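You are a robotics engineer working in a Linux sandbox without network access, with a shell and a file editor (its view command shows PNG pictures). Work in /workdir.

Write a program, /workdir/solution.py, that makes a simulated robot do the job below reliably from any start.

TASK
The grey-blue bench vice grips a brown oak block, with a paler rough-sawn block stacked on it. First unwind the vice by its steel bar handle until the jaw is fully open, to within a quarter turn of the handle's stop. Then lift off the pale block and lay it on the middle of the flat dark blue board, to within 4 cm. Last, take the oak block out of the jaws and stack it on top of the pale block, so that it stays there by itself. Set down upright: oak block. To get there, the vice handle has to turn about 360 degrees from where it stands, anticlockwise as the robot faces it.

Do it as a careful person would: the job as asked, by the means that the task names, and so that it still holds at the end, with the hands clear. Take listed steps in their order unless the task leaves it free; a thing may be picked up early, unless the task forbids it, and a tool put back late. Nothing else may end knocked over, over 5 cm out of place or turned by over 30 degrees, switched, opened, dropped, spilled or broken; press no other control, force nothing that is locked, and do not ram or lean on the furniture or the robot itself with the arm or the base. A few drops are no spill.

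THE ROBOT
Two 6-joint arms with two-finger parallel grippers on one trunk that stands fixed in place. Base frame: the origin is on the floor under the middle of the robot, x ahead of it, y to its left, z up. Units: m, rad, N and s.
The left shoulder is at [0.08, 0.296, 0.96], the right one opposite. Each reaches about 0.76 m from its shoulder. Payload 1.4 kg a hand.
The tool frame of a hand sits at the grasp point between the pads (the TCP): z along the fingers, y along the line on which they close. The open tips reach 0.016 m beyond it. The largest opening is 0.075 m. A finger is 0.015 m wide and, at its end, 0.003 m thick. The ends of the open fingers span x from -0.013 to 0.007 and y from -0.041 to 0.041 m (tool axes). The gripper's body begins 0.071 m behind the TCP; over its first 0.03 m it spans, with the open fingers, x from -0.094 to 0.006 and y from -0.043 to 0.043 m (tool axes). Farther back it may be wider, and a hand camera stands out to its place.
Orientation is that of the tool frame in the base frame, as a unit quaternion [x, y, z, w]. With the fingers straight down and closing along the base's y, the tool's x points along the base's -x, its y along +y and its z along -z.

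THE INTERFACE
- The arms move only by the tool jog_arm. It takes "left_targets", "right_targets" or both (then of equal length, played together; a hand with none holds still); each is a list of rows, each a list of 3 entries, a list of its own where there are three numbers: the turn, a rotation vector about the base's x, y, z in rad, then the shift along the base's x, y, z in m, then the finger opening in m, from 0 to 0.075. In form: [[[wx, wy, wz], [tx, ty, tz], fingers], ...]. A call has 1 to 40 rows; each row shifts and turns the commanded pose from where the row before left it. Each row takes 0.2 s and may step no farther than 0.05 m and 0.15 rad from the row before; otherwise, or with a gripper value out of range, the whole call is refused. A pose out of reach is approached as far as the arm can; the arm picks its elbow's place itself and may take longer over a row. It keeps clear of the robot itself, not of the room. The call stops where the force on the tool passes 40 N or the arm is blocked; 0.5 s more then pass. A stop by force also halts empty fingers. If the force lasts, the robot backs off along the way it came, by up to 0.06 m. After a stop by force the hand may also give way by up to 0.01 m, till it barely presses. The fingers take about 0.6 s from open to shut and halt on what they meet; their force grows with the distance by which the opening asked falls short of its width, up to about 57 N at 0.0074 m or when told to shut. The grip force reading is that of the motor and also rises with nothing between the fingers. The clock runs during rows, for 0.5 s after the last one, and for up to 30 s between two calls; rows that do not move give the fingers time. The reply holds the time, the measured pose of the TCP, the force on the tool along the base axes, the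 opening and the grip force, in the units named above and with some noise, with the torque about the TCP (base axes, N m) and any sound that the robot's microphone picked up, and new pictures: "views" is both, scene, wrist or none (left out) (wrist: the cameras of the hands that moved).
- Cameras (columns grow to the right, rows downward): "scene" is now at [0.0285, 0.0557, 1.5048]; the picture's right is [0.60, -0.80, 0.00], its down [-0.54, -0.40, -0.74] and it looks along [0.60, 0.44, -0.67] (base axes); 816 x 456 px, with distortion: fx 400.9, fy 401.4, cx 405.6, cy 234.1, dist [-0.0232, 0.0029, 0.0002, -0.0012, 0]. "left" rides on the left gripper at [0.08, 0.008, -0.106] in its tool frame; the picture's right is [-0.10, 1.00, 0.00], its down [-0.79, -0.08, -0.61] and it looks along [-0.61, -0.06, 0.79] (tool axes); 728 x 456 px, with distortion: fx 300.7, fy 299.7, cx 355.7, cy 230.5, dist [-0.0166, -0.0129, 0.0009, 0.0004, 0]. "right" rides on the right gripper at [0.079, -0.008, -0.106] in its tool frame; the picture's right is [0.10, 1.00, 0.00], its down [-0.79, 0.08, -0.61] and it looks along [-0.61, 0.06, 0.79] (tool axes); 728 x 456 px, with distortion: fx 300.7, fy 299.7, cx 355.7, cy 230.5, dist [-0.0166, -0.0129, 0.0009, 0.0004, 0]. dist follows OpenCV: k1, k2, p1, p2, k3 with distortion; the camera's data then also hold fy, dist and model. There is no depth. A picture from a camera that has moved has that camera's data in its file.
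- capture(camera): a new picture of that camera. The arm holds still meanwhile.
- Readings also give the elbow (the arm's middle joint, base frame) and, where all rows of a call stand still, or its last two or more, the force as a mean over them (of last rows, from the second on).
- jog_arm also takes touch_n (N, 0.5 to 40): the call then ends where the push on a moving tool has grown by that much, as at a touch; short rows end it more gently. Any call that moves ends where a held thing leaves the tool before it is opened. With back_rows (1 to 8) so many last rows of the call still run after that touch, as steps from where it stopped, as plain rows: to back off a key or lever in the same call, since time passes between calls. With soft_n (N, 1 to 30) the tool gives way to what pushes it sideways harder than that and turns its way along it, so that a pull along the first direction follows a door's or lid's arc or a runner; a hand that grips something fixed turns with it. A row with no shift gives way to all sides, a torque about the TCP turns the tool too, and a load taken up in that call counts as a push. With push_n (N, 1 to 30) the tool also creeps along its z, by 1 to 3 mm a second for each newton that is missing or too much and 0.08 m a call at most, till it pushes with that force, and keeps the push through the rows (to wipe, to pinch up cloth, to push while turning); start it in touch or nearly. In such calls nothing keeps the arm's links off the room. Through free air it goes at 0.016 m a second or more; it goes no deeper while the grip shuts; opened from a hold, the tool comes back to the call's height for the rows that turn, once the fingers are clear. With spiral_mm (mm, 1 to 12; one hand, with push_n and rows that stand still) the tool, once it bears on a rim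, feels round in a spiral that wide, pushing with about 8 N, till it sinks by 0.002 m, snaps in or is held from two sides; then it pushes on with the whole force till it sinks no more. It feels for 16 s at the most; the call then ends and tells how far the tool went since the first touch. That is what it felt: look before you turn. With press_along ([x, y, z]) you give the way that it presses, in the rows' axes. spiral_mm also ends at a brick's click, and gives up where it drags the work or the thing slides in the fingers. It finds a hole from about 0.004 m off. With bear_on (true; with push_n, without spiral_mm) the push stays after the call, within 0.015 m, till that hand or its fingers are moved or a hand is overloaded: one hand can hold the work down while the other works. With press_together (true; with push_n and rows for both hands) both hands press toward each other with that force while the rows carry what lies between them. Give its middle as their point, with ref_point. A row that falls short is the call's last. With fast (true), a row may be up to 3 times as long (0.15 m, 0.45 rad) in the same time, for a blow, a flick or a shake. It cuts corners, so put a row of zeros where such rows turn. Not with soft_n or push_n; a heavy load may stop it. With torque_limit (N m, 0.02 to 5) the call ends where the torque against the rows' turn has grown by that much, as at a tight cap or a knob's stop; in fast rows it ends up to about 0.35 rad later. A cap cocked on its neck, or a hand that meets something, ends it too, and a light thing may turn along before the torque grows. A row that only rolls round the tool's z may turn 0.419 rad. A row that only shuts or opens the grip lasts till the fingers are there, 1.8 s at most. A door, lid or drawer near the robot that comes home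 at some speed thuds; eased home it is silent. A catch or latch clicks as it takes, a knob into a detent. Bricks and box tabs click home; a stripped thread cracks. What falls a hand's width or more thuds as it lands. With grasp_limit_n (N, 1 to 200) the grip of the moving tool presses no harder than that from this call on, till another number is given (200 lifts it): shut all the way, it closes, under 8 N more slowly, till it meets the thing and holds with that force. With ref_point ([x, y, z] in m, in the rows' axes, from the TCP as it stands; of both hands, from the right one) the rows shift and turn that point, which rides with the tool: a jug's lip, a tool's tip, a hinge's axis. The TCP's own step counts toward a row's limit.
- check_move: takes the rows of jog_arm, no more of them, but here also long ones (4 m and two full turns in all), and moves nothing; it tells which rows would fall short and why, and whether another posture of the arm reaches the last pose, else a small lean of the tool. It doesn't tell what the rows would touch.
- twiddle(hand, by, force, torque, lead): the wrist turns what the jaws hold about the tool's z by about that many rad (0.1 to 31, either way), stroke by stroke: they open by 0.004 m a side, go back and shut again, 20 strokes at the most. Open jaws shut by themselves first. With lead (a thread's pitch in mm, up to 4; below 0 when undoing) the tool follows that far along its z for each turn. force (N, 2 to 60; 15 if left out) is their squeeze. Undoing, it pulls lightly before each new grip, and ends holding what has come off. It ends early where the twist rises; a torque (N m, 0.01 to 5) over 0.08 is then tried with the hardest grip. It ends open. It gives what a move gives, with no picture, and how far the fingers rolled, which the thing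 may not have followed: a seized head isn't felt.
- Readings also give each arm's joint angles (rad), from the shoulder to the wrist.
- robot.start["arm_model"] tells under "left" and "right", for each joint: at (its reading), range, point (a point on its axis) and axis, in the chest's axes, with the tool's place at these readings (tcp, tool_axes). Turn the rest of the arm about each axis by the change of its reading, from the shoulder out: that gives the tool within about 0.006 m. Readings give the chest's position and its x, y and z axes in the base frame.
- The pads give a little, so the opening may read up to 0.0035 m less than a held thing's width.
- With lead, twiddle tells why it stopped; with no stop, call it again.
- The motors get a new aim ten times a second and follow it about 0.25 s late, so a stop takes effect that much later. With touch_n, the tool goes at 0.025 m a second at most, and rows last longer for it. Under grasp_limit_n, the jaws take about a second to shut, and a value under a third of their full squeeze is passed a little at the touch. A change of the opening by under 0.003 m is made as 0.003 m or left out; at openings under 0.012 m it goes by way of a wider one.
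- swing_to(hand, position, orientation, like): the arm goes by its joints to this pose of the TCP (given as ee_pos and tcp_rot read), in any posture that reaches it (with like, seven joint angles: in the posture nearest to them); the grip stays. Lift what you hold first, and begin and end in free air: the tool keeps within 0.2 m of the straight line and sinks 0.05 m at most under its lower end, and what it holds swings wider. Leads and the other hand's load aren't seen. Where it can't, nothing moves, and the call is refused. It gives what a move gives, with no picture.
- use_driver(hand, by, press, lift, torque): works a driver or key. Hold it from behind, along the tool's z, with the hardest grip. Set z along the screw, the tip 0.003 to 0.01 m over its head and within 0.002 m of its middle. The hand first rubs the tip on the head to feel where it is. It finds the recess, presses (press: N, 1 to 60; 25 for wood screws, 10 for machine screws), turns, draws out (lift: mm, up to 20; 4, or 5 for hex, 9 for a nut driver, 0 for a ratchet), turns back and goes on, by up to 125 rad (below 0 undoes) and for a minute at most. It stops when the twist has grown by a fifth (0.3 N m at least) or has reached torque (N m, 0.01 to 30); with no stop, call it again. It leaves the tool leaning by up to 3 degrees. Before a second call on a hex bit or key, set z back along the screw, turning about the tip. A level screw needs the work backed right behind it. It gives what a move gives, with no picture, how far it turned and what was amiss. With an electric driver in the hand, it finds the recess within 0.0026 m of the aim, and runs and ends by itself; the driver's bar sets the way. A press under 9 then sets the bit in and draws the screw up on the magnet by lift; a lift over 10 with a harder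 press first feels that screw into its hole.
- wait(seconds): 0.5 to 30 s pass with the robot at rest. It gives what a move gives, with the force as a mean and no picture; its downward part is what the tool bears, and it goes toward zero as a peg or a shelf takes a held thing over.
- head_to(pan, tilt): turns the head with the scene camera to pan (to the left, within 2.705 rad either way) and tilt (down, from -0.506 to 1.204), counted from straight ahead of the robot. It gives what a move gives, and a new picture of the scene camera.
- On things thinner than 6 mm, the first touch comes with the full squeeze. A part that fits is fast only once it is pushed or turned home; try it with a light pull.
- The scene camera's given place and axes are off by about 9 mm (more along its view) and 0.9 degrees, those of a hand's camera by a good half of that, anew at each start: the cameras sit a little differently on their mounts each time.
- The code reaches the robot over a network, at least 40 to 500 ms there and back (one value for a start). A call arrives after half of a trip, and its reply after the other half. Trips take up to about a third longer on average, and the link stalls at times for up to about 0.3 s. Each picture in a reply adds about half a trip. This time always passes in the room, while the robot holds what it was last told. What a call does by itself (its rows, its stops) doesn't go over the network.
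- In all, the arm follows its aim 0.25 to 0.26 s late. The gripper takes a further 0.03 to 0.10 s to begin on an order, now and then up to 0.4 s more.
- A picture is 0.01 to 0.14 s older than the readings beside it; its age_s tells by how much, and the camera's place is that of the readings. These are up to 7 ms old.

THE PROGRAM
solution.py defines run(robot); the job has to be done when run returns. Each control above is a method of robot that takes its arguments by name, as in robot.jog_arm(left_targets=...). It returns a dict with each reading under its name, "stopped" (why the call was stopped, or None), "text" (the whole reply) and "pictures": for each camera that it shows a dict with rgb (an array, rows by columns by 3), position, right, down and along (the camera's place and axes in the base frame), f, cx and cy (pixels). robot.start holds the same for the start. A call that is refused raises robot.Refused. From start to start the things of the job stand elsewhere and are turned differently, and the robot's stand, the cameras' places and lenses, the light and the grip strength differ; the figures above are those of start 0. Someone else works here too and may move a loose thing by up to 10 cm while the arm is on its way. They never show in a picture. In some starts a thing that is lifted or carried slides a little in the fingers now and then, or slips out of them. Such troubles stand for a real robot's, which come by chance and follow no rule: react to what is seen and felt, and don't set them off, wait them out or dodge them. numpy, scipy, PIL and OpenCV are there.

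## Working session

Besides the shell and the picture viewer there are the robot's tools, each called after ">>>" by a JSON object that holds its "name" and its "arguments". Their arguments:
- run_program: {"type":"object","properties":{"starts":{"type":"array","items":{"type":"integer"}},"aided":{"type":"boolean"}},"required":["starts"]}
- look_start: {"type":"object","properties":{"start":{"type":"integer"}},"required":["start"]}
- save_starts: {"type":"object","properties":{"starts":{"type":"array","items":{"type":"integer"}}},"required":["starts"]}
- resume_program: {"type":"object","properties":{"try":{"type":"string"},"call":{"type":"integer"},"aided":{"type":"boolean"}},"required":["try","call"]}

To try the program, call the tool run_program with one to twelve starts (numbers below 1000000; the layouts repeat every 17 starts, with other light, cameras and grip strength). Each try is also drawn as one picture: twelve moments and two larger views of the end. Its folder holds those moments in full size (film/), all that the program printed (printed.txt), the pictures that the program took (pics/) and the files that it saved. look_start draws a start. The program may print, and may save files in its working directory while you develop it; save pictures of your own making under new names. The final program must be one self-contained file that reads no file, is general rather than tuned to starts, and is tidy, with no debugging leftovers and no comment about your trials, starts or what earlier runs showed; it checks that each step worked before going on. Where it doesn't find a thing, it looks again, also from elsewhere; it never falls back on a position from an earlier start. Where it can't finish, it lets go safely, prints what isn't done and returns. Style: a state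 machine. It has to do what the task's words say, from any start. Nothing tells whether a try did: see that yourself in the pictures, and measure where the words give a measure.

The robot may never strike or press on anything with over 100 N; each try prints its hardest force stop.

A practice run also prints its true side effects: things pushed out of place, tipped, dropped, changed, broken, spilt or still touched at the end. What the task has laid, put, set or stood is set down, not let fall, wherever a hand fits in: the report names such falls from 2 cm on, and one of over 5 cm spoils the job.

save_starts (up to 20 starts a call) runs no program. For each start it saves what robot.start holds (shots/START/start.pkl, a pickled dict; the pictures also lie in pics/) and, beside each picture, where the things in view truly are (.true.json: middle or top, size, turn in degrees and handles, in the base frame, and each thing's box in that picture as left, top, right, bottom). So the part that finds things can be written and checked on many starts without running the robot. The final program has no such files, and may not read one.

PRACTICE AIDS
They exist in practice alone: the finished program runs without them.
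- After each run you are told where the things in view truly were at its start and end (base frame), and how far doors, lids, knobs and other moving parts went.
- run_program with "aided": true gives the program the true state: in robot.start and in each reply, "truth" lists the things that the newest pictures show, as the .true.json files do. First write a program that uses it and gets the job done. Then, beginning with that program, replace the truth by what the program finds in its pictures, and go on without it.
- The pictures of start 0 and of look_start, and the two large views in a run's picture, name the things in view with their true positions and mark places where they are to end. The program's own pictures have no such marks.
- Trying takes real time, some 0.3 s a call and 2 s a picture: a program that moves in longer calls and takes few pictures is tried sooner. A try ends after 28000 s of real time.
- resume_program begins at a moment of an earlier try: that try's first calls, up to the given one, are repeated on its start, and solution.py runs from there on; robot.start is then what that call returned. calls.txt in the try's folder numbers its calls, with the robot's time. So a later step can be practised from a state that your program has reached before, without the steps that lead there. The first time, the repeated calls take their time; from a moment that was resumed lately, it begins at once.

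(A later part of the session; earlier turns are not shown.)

>>> {"name": "run_program", "arguments": {"starts": [100,101,102,103,104,105,106,107,108,109,110,111]}}

```text
start 100: the program ran to its end; ended at 276 s after 106 calls; force stops 0; side effects: none; picture: runs/019_start100/film.png
truly, at the start (base frame, m): vice handle middle [0.631, -0.104, 0.955], turned to 360.2 degrees (shut 0.0, open 2000.0); rough sawn block middle [0.736, 0.0, 1.052], turned 135.0 degrees; door blank offcut middle [0.749, 0.319, 0.909], turned 115.0 degrees; oak block middle [0.736, 0.001, 0.995], turned 135.0 degrees; disc sander start button middle [0.542, 0.502, 0.955], slid to -0.0 (shut 0.0, open 0.003); disc sander stop button middle [0.567, 0.477, 0.955], slid to -0.0 (shut 0.0, open 0.003); vice jaw middle [0.688, -0.048, 0.975], slid to 0.009 (shut 0.0, open 0.05); hinge cup mark middle [0.712, 0.302, 0.918], slid to 0.0 (shut 0.0, open 0.012)
truly, at the end (base frame, m): vice handle middle [0.625, -0.11, 0.955], turned to 1.1 degrees (shut 0.0, open 2000.0); rough sawn block middle [0.75, 0.318, 0.941], turned 95.0 degrees; door blank offcut middle [0.749, 0.319, 0.909], turned 115.0 degrees; oak block middle [0.751, 0.32, 0.999], turned -175.0 degrees; sanding disc middle [0.438, 0.65, 1.07], turned to 0.0 degrees (shut 0.0, open 360.0); extractor blast gate middle [0.63, 0.655, 1.2], slid to 0.0 (shut 0.0, open 0.085); disc sander start button middle [0.542, 0.502, 0.955], slid to -0.0 (shut 0.0, open 0.003)
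truly, parts that move: vice handle turns from 0 (shut) to 2000 (open) degrees: 360.2 at the start, -0 to 360.2 on the way, 1.1 at the end; disc sander start button slides from 0 (shut) to 3 (open) mm: -0 at the start, -0 to -0 on the way, -0 at the end; disc sander stop button slides from 0 (shut) to 3 (open) mm: -0 at the start, -0 to -0 on the way, -0 at the end; vice jaw slides from 0 (shut) to 50 (open) mm: 9 at the start, 0 to 9 on the way, 0 at the end; hinge cup mark slides from 0 (shut) to 12 (open) mm: 0 at the start, 0 to 0 on the way, 0 at the end; sanding disc turns from 0 (shut) to 360 (open) degrees: 0 at the start, 0 to 0 on the way, 0 at the end; extractor blast gate slides from 0 (shut) to 85 (open) mm: 0 at the start, 0 to 0 on the way, 0 at the end
The vice is open, the pale block lies on the board and the oak block stands on it.

start 101: the program ran to its end; ended at 284 s after 101 calls; force stops 0; side effects: none; picture: runs/019_start101/film.png
truly, at the start (base frame, m): vice handle middle [0.49, 0.108, 0.955], turned to 360.2 degrees (shut 0.0, open 2000.0); rough sawn block middle [0.594, 0.212, 1.052], turned 135.0 degrees; door blank offcut middle [0.711, 0.482, 0.909], turned 100.0 degrees; oak block middle [0.595, 0.213, 0.995], turned 135.0 degrees; vice jaw middle [0.546, 0.165, 0.975], slid to 0.009 (shut 0.0, open 0.05); hinge cup mark middle [0.672, 0.476, 0.918], slid to 0.0 (shut 0.0, open 0.012); disc sander stop button middle [0.426, 0.689, 0.955], slid to -0.0 (shut 0.0, open 0.003); disc sander start button middle [0.4, 0.714, 0.955], slid to -0.0 (shut 0.0, open 0.003)
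truly, at the end (base frame, m): vice handle middle [0.484, 0.102, 0.955], turned to 1.1 degrees (shut 0.0, open 2000.0); rough sawn block middle [0.712, 0.483, 0.941], turned 90.0 degrees; door blank offcut middle [0.711, 0.482, 0.909], turned 100.0 degrees; oak block middle [0.715, 0.482, 0.999], turned 179.0 degrees; sanding disc middle [0.296, 0.862, 1.07], turned to 0.0 degrees (shut 0.0, open 360.0); disc sander start button middle [0.4, 0.714, 0.955], slid to -0.0 (shut 0.0, open 0.003); disc sander stop button middle [0.426, 0.689, 0.955], slid to -0.0 (shut 0.0, open 0.003); extractor blast gate middle [0.489, 0.867, 1.2], slid to 0.0 (shut 0.0, open 0.085)
truly, parts that move: vice handle turns from 0 (shut) to 2000 (open) degrees: 360.2 at the start, -0 to 360.2 on the way, 1.1 at the end; vice jaw slides from 0 (shut) to 50 (open) mm: 9 at the start, -0 to 9 on the way, 0 at the end; hinge cup mark slides from 0 (shut) to 12 (open) mm: 0 at the start, 0 to 0 on the way, 0 at the end; disc sander stop button slides from 0 (shut) to 3 (open) mm: -0 at the start, -0 to -0 on the way, -0 at the end; disc sander start button slides from 0 (shut) to 3 (open) mm: -0 at the start, -0 to -0 on the way, -0 at the end; sanding disc turns from 0 (shut) to 360 (open) degrees: 0 at the start, 0 to 0 on the way, 0 at the end; extractor blast gate slides from 0 (shut) to 85 (open) mm: 0 at the start, 0 to 0 on the way, 0 at the end; cover caps drawer slides from 0 (shut) to 130 (open) mm: 0 at the start, 0 to 0 on the way, 0 at the end
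The vice is open, the pale block lies on the board and the oak block stands on it.

start 102: the program ran to its end; ended at 293 s after 101 calls; force stops 0; side effects: none; picture: runs/019_start102/film.png
truly, at the start (base frame, m): vice handle middle [0.455, 0.073, 0.955], turned to 360.2 degrees (shut 0.0, open 2000.0); rough sawn block middle [0.559, 0.177, 1.052], turned 135.0 degrees; door blank offcut middle [0.625, 0.434, 0.909], turned 172.0 degrees; oak block middle [0.56, 0.178, 0.995], turned 135.0 degrees; vice jaw middle [0.511, 0.129, 0.975], slid to 0.009 (shut 0.0, open 0.05); hinge cup mark middle [0.619, 0.395, 0.918], slid to 0.0 (shut 0.0, open 0.012)
truly, at the end (base frame, m): vice handle middle [0.448, 0.066, 0.955], turned to 1.2 degrees (shut 0.0, open 2000.0); rough sawn block middle [0.627, 0.438, 0.941], turned 90.0 degrees; door blank offcut middle [0.625, 0.434, 0.909], turned 172.0 degrees; oak block middle [0.632, 0.442, 0.999], turned -179.0 degrees; sanding disc middle [0.261, 0.827, 1.07], turned to 0.0 degrees (shut 0.0, open 360.0); extractor blast gate middle [0.453, 0.832, 1.2], slid to 0.0 (shut 0.0, open 0.085); disc sander start button middle [0.365, 0.679, 0.955], slid to -0.0 (shut 0.0, open 0.003); disc sander stop button middle [0.39, 0.653, 0.955], slid to -0.0 (shut 0.0, open 0.003)
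truly, parts that move: vice handle turns from 0 (shut) to 2000 (open) degrees: 360.2 at the start, -0 to 360.2 on the way, 1.2 at the end; vice jaw slides from 0 (shut) to 50 (open) mm: 9 at the start, -0 to 9 on the way, 0 at the end; hinge cup mark slides from 0 (shut) to 12 (open) mm: 0 at the start, 0 to 0 on the way, 0 at the end; sanding disc turns from 0 (shut) to 360 (open) degrees: 0 at the start, 0 to 0 on the way, 0 at the end; extractor blast gate slides from 0 (shut) to 85 (open) mm: 0 at the start, 0 to 0 on the way, 0 at the end; disc sander start button slides from 0 (shut) to 3 (open) mm: -0 at the start, -0 to -0 on the way, -0 at the end; disc sander stop button slides from 0 (shut) to 3 (open) mm: -0 at the start, -0 to -0 on the way, -0 at the end; chip extractor start button slides from 0 (shut) to 3 (open) mm: -0 at the start, -0 to -0 on the way, -0 at the end
The vice is open, the pale block lies on the board and the oak block stands on it.

start 103: the program ran to its end; ended at 276 s after 112 calls; force stops 0; side effects: none; picture: runs/019_start103/film.png
truly, at the start (base frame, m): vice handle middle [0.49, 0.037, 0.955], turned to 360.2 degrees (shut 0.0, open 2000.0); rough sawn block middle [0.594, 0.142, 1.052], turned 135.0 degrees; door blank offcut middle [0.649, 0.505, 0.909], turned -145.0 degrees; oak block middle [0.595, 0.142, 0.995], turned 135.0 degrees; vice jaw middle [0.546, 0.094, 0.975], slid to 0.009 (shut 0.0, open 0.05); disc sander stop button middle [0.426, 0.618, 0.955], slid to -0.0 (shut 0.0, open 0.003); hinge cup mark middle [0.672, 0.472, 0.918], slid to 0.0 (shut 0.0, open 0.012)
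truly, at the end (base frame, m): vice handle middle [0.484, 0.031, 0.955], turned to 1.4 degrees (shut 0.0, open 2000.0); rough sawn block middle [0.655, 0.509, 0.941], turned 114.0 degrees; door blank offcut middle [0.649, 0.505, 0.909], turned -145.0 degrees; oak block middle [0.665, 0.511, 0.999], turned -159.0 degrees; sanding disc middle [0.296, 0.791, 1.07], turned to 0.0 degrees (shut 0.0, open 360.0); extractor blast gate middle [0.489, 0.796, 1.2], slid to 0.0 (shut 0.0, open 0.085); disc sander start button middle [0.4, 0.643, 0.955], slid to -0.0 (shut 0.0, open 0.003); disc sander stop button middle [0.426, 0.618, 0.955], slid to -0.0 (shut 0.0, open 0.003)
truly, parts that move: vice handle turns from 0 (shut) to 2000 (open) degrees: 360.2 at the start, -0 to 360.2 on the way, 1.4 at the end; vice jaw slides from 0 (shut) to 50 (open) mm: 9 at the start, -0 to 9 on the way, 0 at the end; disc sander stop button slides from 0 (shut) to 3 (open) mm: -0 at the start, -0 to -0 on the way, -0 at the end; hinge cup mark slides from 0 (shut) to 12 (open) mm: 0 at the start, 0 to 0 on the way, 0 at the end; sanding disc turns from 0 (shut) to 360 (open) degrees: 0 at the start, 0 to 0 on the way, 0 at the end; extractor blast gate slides from 0 (shut) to 85 (open) mm: 0 at the start, 0 to 0 on the way, 0 at the end; disc sander start button slides from 0 (shut) to 3 (open) mm: -0 at the start, -0 to -0 on the way, -0 at the end; cover caps drawer slides from 0 (shut) to 130 (open) mm: -0 at the start, -0 to -0 on the way, -0 at the end
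The vice is open, the pale block lies on the board and the oak block stands on it.

start 104: the program ran to its end; ended at 264 s after 100 calls; force stops 0; side effects: none; picture: runs/019_start104/film.png
truly, at the start (base frame, m): vice handle middle [0.49, 0.037, 0.955], turned to 360.2 degrees (shut 0.0, open 2000.0); rough sawn block middle [0.594, 0.142, 1.052], turned 135.0 degrees; door blank offcut middle [0.626, 0.433, 0.909], turned 96.0 degrees; oak block middle [0.595, 0.142, 0.995], turned 135.0 degrees; vice jaw middle [0.546, 0.094, 0.975], slid to 0.009 (shut 0.0, open 0.05); hinge cup mark middle [0.587, 0.429, 0.918], slid to 0.0 (shut 0.0, open 0.012)
truly, at the end (base frame, m): vice handle middle [0.484, 0.031, 0.955], turned to 1.1 degrees (shut 0.0, open 2000.0); rough sawn block middle [0.631, 0.434, 0.941], turned 90.0 degrees; door blank offcut middle [0.626, 0.433, 0.909], turned 96.0 degrees; oak block middle [0.635, 0.439, 0.999], turned 180.0 degrees; sanding disc middle [0.296, 0.791, 1.07], turned to 0.0 degrees (shut 0.0, open 360.0); extractor blast gate middle [0.489, 0.796, 1.2], slid to 0.0 (shut 0.0, open 0.085); disc sander start button middle [0.4, 0.643, 0.955], slid to -0.0 (shut 0.0, open 0.003); disc sander stop button middle [0.426, 0.618, 0.955], slid to -0.0 (shut 0.0, open 0.003)
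truly, parts that move: vice handle turns from 0 (shut) to 2000 (open) degrees: 360.2 at the start, -0 to 360.2 on the way, 1.1 at the end; vice jaw slides from 0 (shut) to 50 (open) mm: 9 at the start, -0 to 9 on the way, 0 at the end; hinge cup mark slides from 0 (shut) to 12 (open) mm: 0 at the start, 0 to 0 on the way, 0 at the end; sanding disc turns from 0 (shut) to 360 (open) degrees: 0 at the start, 0 to 0 on the way, 0 at the end; extractor blast gate slides from 0 (shut) to 85 (open) mm: 0 at the start, 0 to 0 on the way, 0 at the end; disc sander start button slides from 0 (shut) to 3 (open) mm: -0 at the start, -0 to -0 on the way, -0 at the end; disc sander stop button slides from 0 (shut) to 3 (open) mm: -0 at the start, -0 to -0 on the way, -0 at the end; cover caps drawer slides from 0 (shut) to 130 (open) mm: -0 at the start, -0 to -0 on the way, -0 at the end
The vice is open, the pale block lies on the board and the oak block stands on it.

start 105: the program ran to its end; ended at 293 s after 115 calls; force stops 0; side effects: none; picture: runs/019_start105/film.png
truly, at the start (base frame, m): vice handle middle [0.631, -0.033, 0.955], turned to 360.2 degrees (shut 0.0, open 2000.0); rough sawn block middle [0.736, 0.071, 1.052], turned 135.0 degrees; door blank offcut middle [0.669, 0.406, 0.909], turned -163.0 degrees; oak block middle [0.736, 0.072, 0.995], turned 135.0 degrees; disc sander stop button middle [0.567, 0.547, 0.955], slid to -0.0 (shut 0.0, open 0.003); disc sander start button middle [0.542, 0.573, 0.955], slid to -0.0 (shut 0.0, open 0.003); hinge cup mark middle [0.68, 0.368, 0.918], slid to 0.0 (shut 0.0, open 0.012); vice jaw middle [0.688, 0.023, 0.975], slid to 0.009 (shut 0.0, open 0.05)
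truly, at the end (base frame, m): vice handle middle [0.625, -0.04, 0.955], turned to 1.8 degrees (shut 0.0, open 2000.0); rough sawn block middle [0.667, 0.408, 0.941], turned 114.0 degrees; door blank offcut middle [0.669, 0.406, 0.909], turned -163.0 degrees; oak block middle [0.674, 0.406, 0.999], turned -159.0 degrees; sanding disc middle [0.438, 0.721, 1.07], turned to 0.0 degrees (shut 0.0, open 360.0)
truly, parts that move: vice handle turns from 0 (shut) to 2000 (open) degrees: 360.2 at the start, -0 to 360.2 on the way, 1.8 at the end; disc sander stop button slides from 0 (shut) to 3 (open) mm: -0 at the start, -0 to -0 on the way, -0 at the end; disc sander start button slides from 0 (shut) to 3 (open) mm: -0 at the start, -0 to -0 on the way, -0 at the end; hinge cup mark slides from 0 (shut) to 12 (open) mm: 0 at the start, 0 to 0 on the way, 0 at the end; vice jaw slides from 0 (shut) to 50 (open) mm: 9 at the start, -0 to 9 on the way, 0 at the end; sanding disc turns from 0 (shut) to 360 (open) degrees: 0 at the start, 0 to 0 on the way, 0 at the end; extractor blast gate slides from 0 (shut) to 85 (open) mm: 0 at the start, 0 to 0 on the way, 0 at the end
The vice is open, the pale block lies on the board and the oak block stands on it.

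start 106: the program ran to its end; ended at 333 s after 132 calls; force stops 0; side effects: none; picture: runs/019_start106/film.png
truly, at the start (base frame, m): vice handle middle [0.631, -0.104, 0.955], turned to 360.2 degrees (shut 0.0, open 2000.0); rough sawn block middle [0.736, 0.0, 1.052], turned 135.0 degrees; door blank offcut middle [0.729, 0.268, 0.909], turned 6.0 degrees; oak block middle [0.736, 0.001, 0.995], turned 135.0 degrees; disc sander start button middle [0.542, 0.502, 0.955], slid to -0.0 (shut 0.0, open 0.003); disc sander stop button middle [0.567, 0.477, 0.955], slid to -0.0 (shut 0.0, open 0.003); vice jaw middle [0.688, -0.048, 0.975], slid to 0.009 (shut 0.0, open 0.05); hinge cup mark middle [0.725, 0.308, 0.918], slid to 0.0 (shut 0.0, open 0.012)
truly, at the end (base frame, m): vice handle middle [0.625, -0.11, 0.955], turned to 1.5 degrees (shut 0.0, open 2000.0); rough sawn block middle [0.734, 0.268, 0.941], turned 89.0 degrees; door blank offcut middle [0.729, 0.268, 0.909], turned 6.0 degrees; oak block middle [0.738, 0.272, 0.999], turned 180.0 degrees; sanding disc middle [0.438, 0.65, 1.07], turned to 0.0 degrees (shut 0.0, open 360.0); extractor blast gate middle [0.63, 0.655, 1.2], slid to 0.0 (shut 0.0, open 0.085)
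truly, parts that move: vice handle turns from 0 (shut) to 2000 (open) degrees: 360.2 at the start, -0 to 360.2 on the way, 1.5 at the end; disc sander start button slides from 0 (shut) to 3 (open) mm: -0 at the start, -0 to -0 on the way, -0 at the end; disc sander stop button slides from 0 (shut) to 3 (open) mm: -0 at the start, -0 to -0 on the way, -0 at the end; vice jaw slides from 0 (shut) to 50 (open) mm: 9 at the start, -0 to 9 on the way, 0 at the end; hinge cup mark slides from 0 (shut) to 12 (open) mm: 0 at the start, 0 to 0 on the way, 0 at the end; sanding disc turns from 0 (shut) to 360 (open) degrees: 0 at the start, 0 to 0 on the way, 0 at the end; extractor blast gate slides from 0 (shut) to 85 (open) mm: 0 at the start, 0 to 0 on the way, 0 at the end
pick: the pale block is not where it was
The vice is open, the pale block lies on the board and the oak block stands on it.

start 107: the program ran to its end; ended at 282 s after 109 calls; force stops 0; side effects: none; picture: runs/019_start107/film.png
truly, at the start (base frame, m): vice handle middle [0.49, 0.037, 0.955], turned to 360.2 degrees (shut 0.0, open 2000.0); rough sawn block middle [0.594, 0.142, 1.052], turned 135.0 degrees; door blank offcut middle [0.701, 0.49, 0.909], turned 149.0 degrees; oak block middle [0.595, 0.142, 0.995], turned 135.0 degrees; vice jaw middle [0.546, 0.094, 0.975], slid to 0.009 (shut 0.0, open 0.05); disc sander stop button middle [0.426, 0.618, 0.955], slid to -0.0 (shut 0.0, open 0.003); disc sander start button middle [0.4, 0.643, 0.955], slid to -0.0 (shut 0.0, open 0.003); hinge cup mark middle [0.68, 0.456, 0.918], slid to 0.0 (shut 0.0, open 0.012)
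truly, at the end (base frame, m): vice handle middle [0.484, 0.031, 0.955], turned to 1.9 degrees (shut 0.0, open 2000.0); rough sawn block middle [0.704, 0.495, 0.941], turned 102.0 degrees; door blank offcut middle [0.701, 0.49, 0.909], turned 149.0 degrees; oak block middle [0.701, 0.497, 0.999], turned -168.0 degrees; sanding disc middle [0.296, 0.791, 1.07], turned to 0.0 degrees (shut 0.0, open 360.0); extractor blast gate middle [0.489, 0.796, 1.2], slid to 0.0 (shut 0.0, open 0.085); disc sander start button middle [0.4, 0.643, 0.955], slid to -0.0 (shut 0.0, open 0.003); disc sander stop button middle [0.426, 0.618, 0.955], slid to -0.0 (shut 0.0, open 0.003)
truly, parts that move: vice handle turns from 0 (shut) to 2000 (open) degrees: 360.2 at the start, -0 to 360.2 on the way, 1.9 at the end; vice jaw slides from 0 (shut) to 50 (open) mm: 9 at the start, -0 to 9 on the way, 0 at the end; disc sander stop button slides from 0 (shut) to 3 (open) mm: -0 at the start, -0 to -0 on the way, -0 at the end; disc sander start button slides from 0 (shut) to 3 (open) mm: -0 at the start, -0 to -0 on the way, -0 at the end; hinge cup mark slides from 0 (shut) to 12 (open) mm: 0 at the start, 0 to 0 on the way, 0 at the end; sanding disc turns from 0 (shut) to 360 (open) degrees: 0 at the start, 0 to 0 on the way, 0 at the end; extractor blast gate slides from 0 (shut) to 85 (open) mm: 0 at the start, 0 to 0 on the way, 0 at the end; cover caps drawer slides from 0 (shut) to 130 (open) mm: -0 at the start, -0 to -0 on the way, -0 at the end
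The vice is open, the pale block lies on the board and the oak block stands on it.

start 108: the program ran to its end; ended at 287 s after 102 calls; force stops 0; side effects: none; picture: runs/019_start108/film.png
truly, at the start (base frame, m): vice handle middle [0.473, -0.02, 0.955], turned to 360.2 degrees (shut 0.0, open 2000.0); rough sawn block middle [0.62, -0.02, 1.052], turned 90.0 degrees; door blank offcut middle [0.835, 0.219, 0.909], turned 54.0 degrees; oak block middle [0.622, -0.02, 0.995], turned 90.0 degrees; vice jaw middle [0.553, -0.02, 0.975], slid to 0.009 (shut 0.0, open 0.05); shelf with loose edging middle [0.7, -0.52, 0.972], turned -90.0 degrees; hinge cup mark middle [0.803, 0.243, 0.918], slid to 0.0 (shut 0.0, open 0.012)
truly, at the end (base frame, m): vice handle middle [0.464, -0.02, 0.955], turned to 2.0 degrees (shut 0.0, open 2000.0); rough sawn block middle [0.813, 0.219, 0.941], turned 86.0 degrees; door blank offcut middle [0.835, 0.219, 0.909], turned 54.0 degrees; oak block middle [0.81, 0.223, 0.999], turned -179.0 degrees
truly, parts that move: vice handle turns from 0 (shut) to 2000 (open) degrees: 360.2 at the start, -0 to 360.2 on the way, 2 at the end; vice jaw slides from 0 (shut) to 50 (open) mm: 9 at the start, 0 to 9 on the way, 0 at the end; hinge cup mark slides from 0 (shut) to 12 (open) mm: 0 at the start, 0 to 0 on the way, 0 at the end; disc sander stop button slides from 0 (shut) to 3 (open) mm: -0 at the start, -0 to -0 on the way, -0 at the end; disc sander start button slides from 0 (shut) to 3 (open) mm: -0 at the start, -0 to -0 on the way, -0 at the end; extractor blast gate slides from 0 (shut) to 85 (open) mm: 0 at the start, 0 to 0 on the way, 0 at the end; sanding disc turns from 0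 (shut) to 360 (open) degrees: 0 at the start, 0 to 0 on the way, 0 at the end
The vice is open, the pale block lies on the board and the oak block stands on it.

start 109: the program ran to its end; ended at 219 s after 99 calls; force stops 0; side effects: none; picture: runs/019_start109/film.png
truly, at the start (base frame, m): vice handle middle [0.419, 0.179, 0.955], turned to 360.2 degrees (shut 0.0, open 2000.0); rough sawn block middle [0.523, 0.283, 1.052], turned 135.0 degrees; door blank offcut middle [0.595, 0.653, 0.909], turned 32.0 degrees; oak block middle [0.524, 0.284, 0.995], turned 135.0 degrees; disc sander stop button middle [0.355, 0.759, 0.955], slid to -0.0 (shut 0.0, open 0.003); vice jaw middle [0.476, 0.235, 0.975], slid to 0.009 (shut 0.0, open 0.05); disc sander start button middle [0.33, 0.785, 0.955], slid to -0.0 (shut 0.0, open 0.003); hinge cup mark middle [0.574, 0.687, 0.918], slid to 0.0 (shut 0.0, open 0.012)
truly, at the end (base frame, m): vice handle middle [0.413, 0.173, 0.955], turned to 1.3 degrees (shut 0.0, open 2000.0); rough sawn block middle [0.592, 0.654, 0.941], turned 127.0 degrees; door blank offcut middle [0.595, 0.653, 0.909], turned 32.0 degrees; oak block middle [0.585, 0.66, 0.999], turned -145.0 degrees; disc sander stop button middle [0.355, 0.759, 0.955], slid to -0.0 (shut 0.0, open 0.003); disc sander start button middle [0.33, 0.785, 0.955], slid to -0.0 (shut 0.0, open 0.003); sanding disc middle [0.226, 0.933, 1.07], turned to 0.0 degrees (shut 0.0, open 360.0)
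truly, parts that move: vice handle turns from 0 (shut) to 2000 (open) degrees: 360.2 at the start, -0 to 360.2 on the way, 1.3 at the end; disc sander stop button slides from 0 (shut) to 3 (open) mm: -0 at the start, -0 to -0 on the way, -0 at the end; vice jaw slides from 0 (shut) to 50 (open) mm: 9 at the start, 0 to 9 on the way, 0 at the end; disc sander start button slides from 0 (shut) to 3 (open) mm: -0 at the start, -0 to -0 on the way, -0 at the end; hinge cup mark slides from 0 (shut) to 12 (open) mm: 0 at the start, 0 to 0 on the way, 0 at the end; sanding disc turns from 0 (shut) to 360 (open) degrees: 0 at the start, 0 to 0 on the way, 0 at the end; extractor blast gate slides from 0 (shut) to 85 (open) mm: 0 at the start, 0 to 0 on the way, 0 at the end; chip extractor stop button slides from 0 (shut) to 3 (open) mm: -0 at the start, -0 to -0 on the way, -0 at the end
The vice is open, the pale block lies on the board and the oak block stands on it.

start 110: the program ran to its end; ended at 297 s after 114 calls; force stops 0; side effects: none; picture: runs/019_start110/film.png
truly, at the start (base frame, m): vice handle middle [0.561, 0.037, 0.955], turned to 360.2 degrees (shut 0.0, open 2000.0); rough sawn block middle [0.665, 0.142, 1.052], turned 135.0 degrees; door blank offcut middle [0.658, 0.511, 0.909], turned 123.0 degrees; oak block middle [0.666, 0.142, 0.995], turned 135.0 degrees; hinge cup mark middle [0.624, 0.489, 0.918], slid to 0.0 (shut 0.0, open 0.012); disc sander stop button middle [0.496, 0.618, 0.955], slid to -0.0 (shut 0.0, open 0.003); disc sander start button middle [0.471, 0.643, 0.955], slid to -0.0 (shut 0.0, open 0.003); vice jaw middle [0.617, 0.094, 0.975], slid to 0.009 (shut 0.0, open 0.05)
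truly, at the end (base frame, m): vice handle middle [0.554, 0.031, 0.955], turned to 1.3 degrees (shut 0.0, open 2000.0); rough sawn block middle [0.659, 0.513, 0.941], turned 115.0 degrees; door blank offcut middle [0.658, 0.511, 0.909], turned 123.0 degrees; oak block middle [0.65, 0.5, 0.999], turned -156.0 degrees; sanding disc middle [0.367, 0.791, 1.07], turned to 0.0 degrees (shut 0.0, open 360.0); disc sander start button middle [0.471, 0.643, 0.955], slid to -0.0 (shut 0.0, open 0.003); extractor blast gate middle [0.559, 0.796, 1.2], slid to 0.0 (shut 0.0, open 0.085); disc sander stop button middle [0.496, 0.618, 0.955], slid to -0.0 (shut 0.0, open 0.003)
truly, parts that move: vice handle turns from 0 (shut) to 2000 (open) degrees: 360.2 at the start, -0 to 360.2 on the way, 1.3 at the end; hinge cup mark slides from 0 (shut) to 12 (open) mm: 0 at the start, 0 to 0 on the way, 0 at the end; disc sander stop button slides from 0 (shut) to 3 (open) mm: -0 at the start, -0 to -0 on the way, -0 at the end; disc sander start button slides from 0 (shut) to 3 (open) mm: -0 at the start, -0 to -0 on the way, -0 at the end; vice jaw slides from 0 (shut) to 50 (open) mm: 9 at the start, -0 to 9 on the way, 0 at the end; sanding disc turns from 0 (shut) to 360 (open) degrees: 0 at the start, 0 to 0 on the way, 0 at the end; extractor blast gate slides from 0 (shut) to 85 (open) mm: 0 at the start, 0 to 0 on the way, 0 at the end
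The vice is open, the pale block lies on the board and the oak block stands on it.

start 111: the program ran to its end; ended at 230 s after 81 calls; force stops 0; side effects: none; picture: runs/019_start111/film.png
truly, at the start (base frame, m): vice handle middle [0.419, 0.179, 0.955], turned to 360.2 degrees (shut 0.0, open 2000.0); rough sawn block middle [0.523, 0.283, 1.052], turned 135.0 degrees; door blank offcut middle [0.648, 0.615, 0.909], turned -64.0 degrees; oak block middle [0.524, 0.284, 0.995], turned 135.0 degrees; disc sander stop button middle [0.355, 0.759, 0.955], slid to -0.0 (shut 0.0, open 0.003); vice jaw middle [0.476, 0.235, 0.975], slid to 0.009 (shut 0.0, open 0.05); disc sander start button middle [0.33, 0.785, 0.955], slid to -0.0 (shut 0.0, open 0.003)
truly, at the end (base frame, m): vice handle middle [0.413, 0.173, 0.955], turned to 1.3 degrees (shut 0.0, open 2000.0); rough sawn block middle [0.654, 0.62, 0.941], turned 114.0 degrees; door blank offcut middle [0.648, 0.615, 0.909], turned -64.0 degrees; oak block middle [0.659, 0.624, 0.999], turned -157.0 degrees; disc sander stop button middle [0.355, 0.759, 0.955], slid to -0.0 (shut 0.0, open 0.003); disc sander start button middle [0.33, 0.785, 0.955], slid to -0.0 (shut 0.0, open 0.003); sanding disc middle [0.226, 0.933, 1.07], turned to 0.0 degrees (shut 0.0, open 360.0)
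truly, parts that move: vice handle turns from 0 (shut) to 2000 (open) degrees: 360.2 at the start, -0 to 360.2 on the way, 1.3 at the end; disc sander stop button slides from 0 (shut) to 3 (open) mm: -0 at the start, -0 to -0 on the way, -0 at the end; vice jaw slides from 0 (shut) to 50 (open) mm: 9 at the start, -0 to 9 on the way, 0 at the end; disc sander start button slides from 0 (shut) to 3 (open) mm: -0 at the start, -0 to -0 on the way, -0 at the end; sanding disc turns from 0 (shut) to 360 (open) degrees: 0 at the start, 0 to 0 on the way, 0 at the end; extractor blast gate slides from 0 (shut) to 85 (open) mm: 0 at the start, 0 to 0 on the way, 0 at the end; chip extractor stop button slides from 0 (shut) to 3 (open) mm: -0 at the start, -0 to -0 on the way, -0 at the end; chip extractor start button slides from 0 (shut) to 3 (open) mm: -0 at the start, -0 to -0 on the way, -0 at the end
The vice is open, the pale block lies on the board and the oak block stands on it.
```

View /workdir/runs/019_start106/film.png

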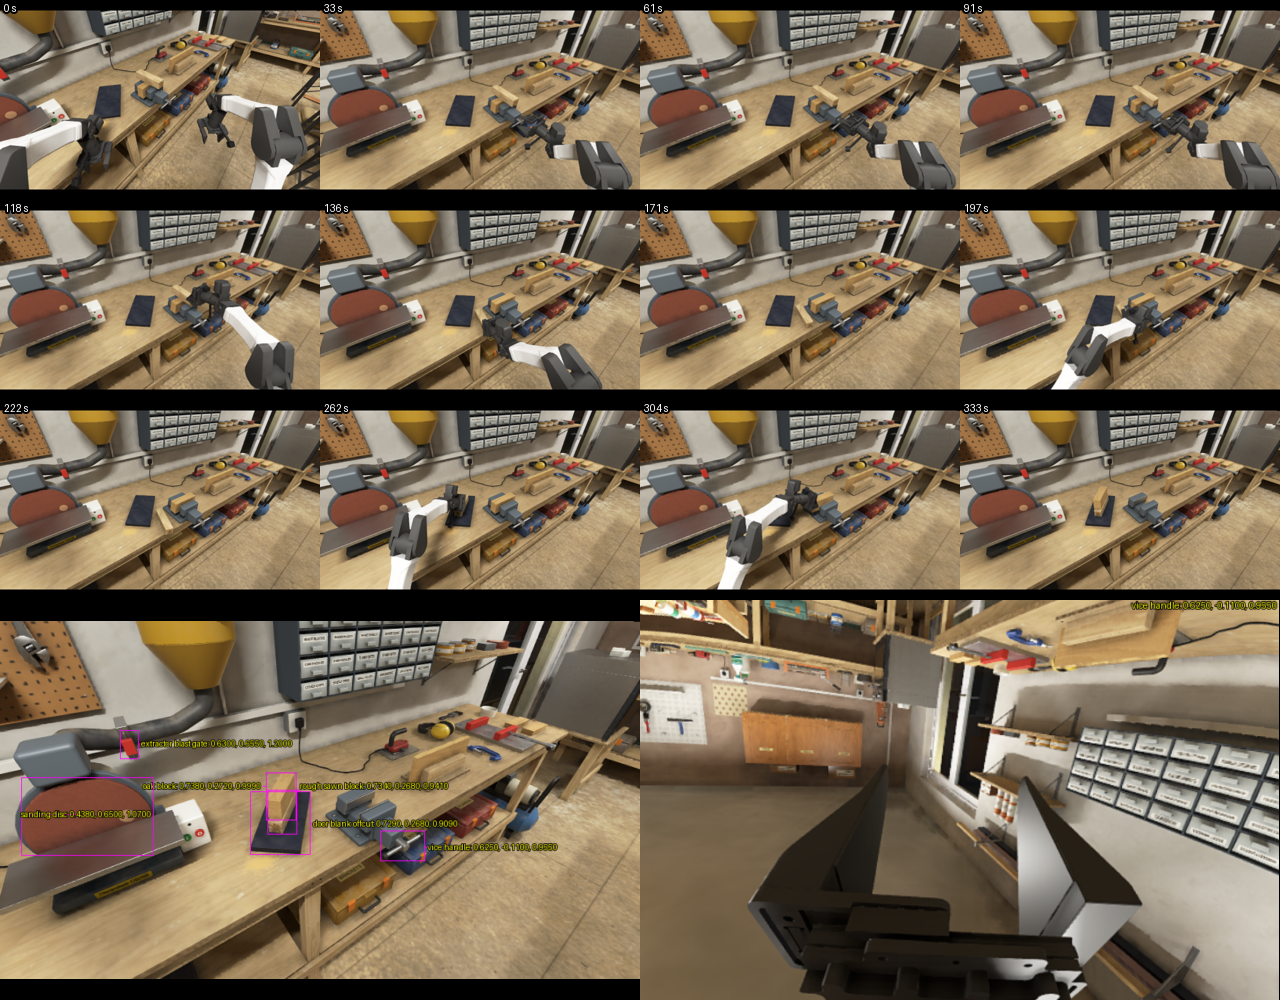

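View /workdir/runs/019_start108/film.png

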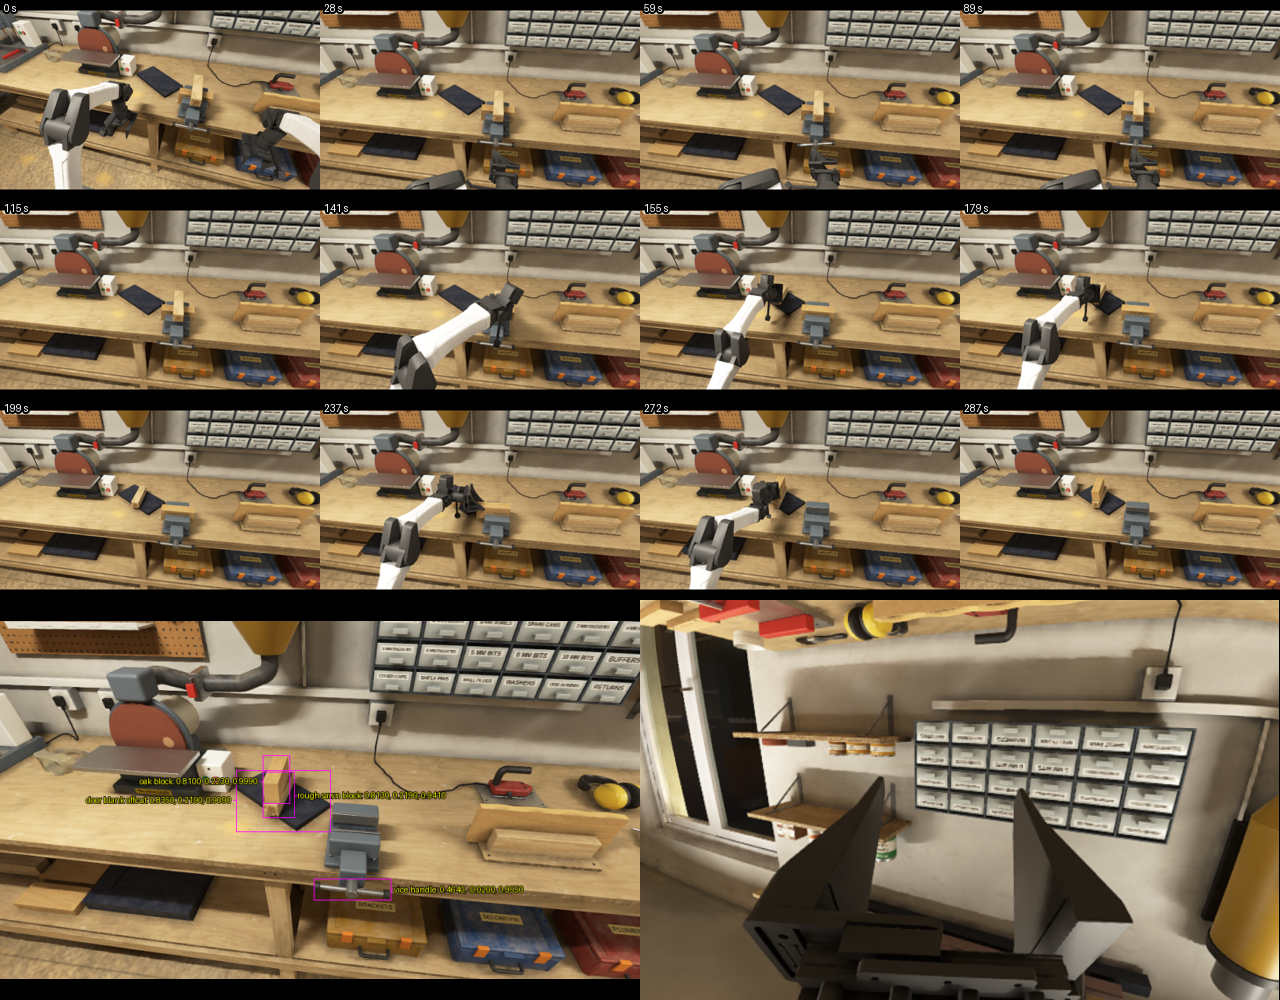

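```bash
cd /workdir; cp -r src dev/src_019; cp solution.py dev/solution_019.py; ls runs/019_start106/pics | grep png | tr '\n' ' '; grep -n "capture" runs/019_start106/calls.txt | cut -c1-90 | tr '\n' ';'
```

```text
000_left.png 000_right.png 000_scene.png 004_scene.png 007_right.png 019_right.png 031_right.png 043_scene.png 046_right.png 057_scene.png 062_scene.png 068_scene.png 071_left.png 074_scene.png 077_left.png 087_scene.png 092_scene.png 098_scene.png 101_left.png 112_scene.png 117_scene.png 122_scene.png 124_left.png 146_scene.png 151_scene.png 156_scene.png 5:5 28.0 s capture;14:14 54.6 s capture;23:23 80.8 s capture;32:32 99.5 s capture;34:34 111.5 s capture;43:43 129.4 s capture;48:48 135.9 s capture;53:53 147.5 s capture;55:55 161.2 s capture;57:57 171.4 s capture;59:59 187.1 s capture;68:68 202.1 s capture;73:73 208.7 s capture;78:78 221.9 s capture;80:80 236.2 s capture;90:90 255.0 s capture;95:95 261.7 s capture;100:100 274.2 s capture;102:102 283.6 s capture;122:122 313.7 s capture;127:127 320.9 s capture;132:132 332.7 s capture;
```

```bash
cd /workdir; ls; cmp solution.py dev/solution_019.py && echo same; wc -l solution.py; ls runs | tail -20
```

```text
dev
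pics
runs
shots
solution.py
src
start0
same
1675 solution.py
016_start75
016_start76
017_start77
017_start78
017_start83
018_start77
018_start78
018_start83
019_start100
019_start101
019_start102
019_start103
019_start104
019_start105
019_start106
019_start107
019_start108
019_start109
019_start110
019_start111
```

```bash
cd /workdir; cat runs/019_start106/printed.txt | head -60; ls runs/019_start106/pics | grep png | sed -n 1,200p | tr '\n' ' '; echo; sed -n 55,85p runs/019_start106/calls.txt | cut -c1-220
```

```text
pick: the pale block is not where it was
The vice is open, the pale block lies on the board and the oak block stands on it.
000_left.png 000_right.png 000_scene.png 004_scene.png 007_right.png 019_right.png 031_right.png 043_scene.png 046_right.png 057_scene.png 062_scene.png 068_scene.png 071_left.png 074_scene.png 077_left.png 087_scene.png 092_scene.png 098_scene.png 101_left.png 112_scene.png 117_scene.png 122_scene.png 124_left.png 146_scene.png 151_scene.png 156_scene.png 
55 161.2 s capture
56 171.3 s jog_arm
57 171.4 s capture
58 187.0 s jog_arm
59 187.1 s capture
60 190.9 s jog_arm
61 191.9 s jog_arm
62 194.5 s jog_arm
63 196.0 s jog_arm
64 197.4 s jog_arm
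65 199.2 s jog_arm
66 200.4 s jog_arm
67 202.0 s jog_arm
68 202.1 s capture
69 203.6 s jog_arm
70 205.8 s jog_arm
71 207.4 s jog_arm
72 208.6 s jog_arm
73 208.7 s capture
74 210.3 s jog_arm
75 211.5 s jog_arm
76 214.1 s jog_arm
77 221.8 s jog_arm
78 221.9 s capture
79 236.1 s jog_arm
80 236.2 s capture
81 240.0 s jog_arm
82 241.0 s jog_arm
83 243.6 s jog_arm
84 245.1 s jog_arm
85 246.5 s jog_arm
```

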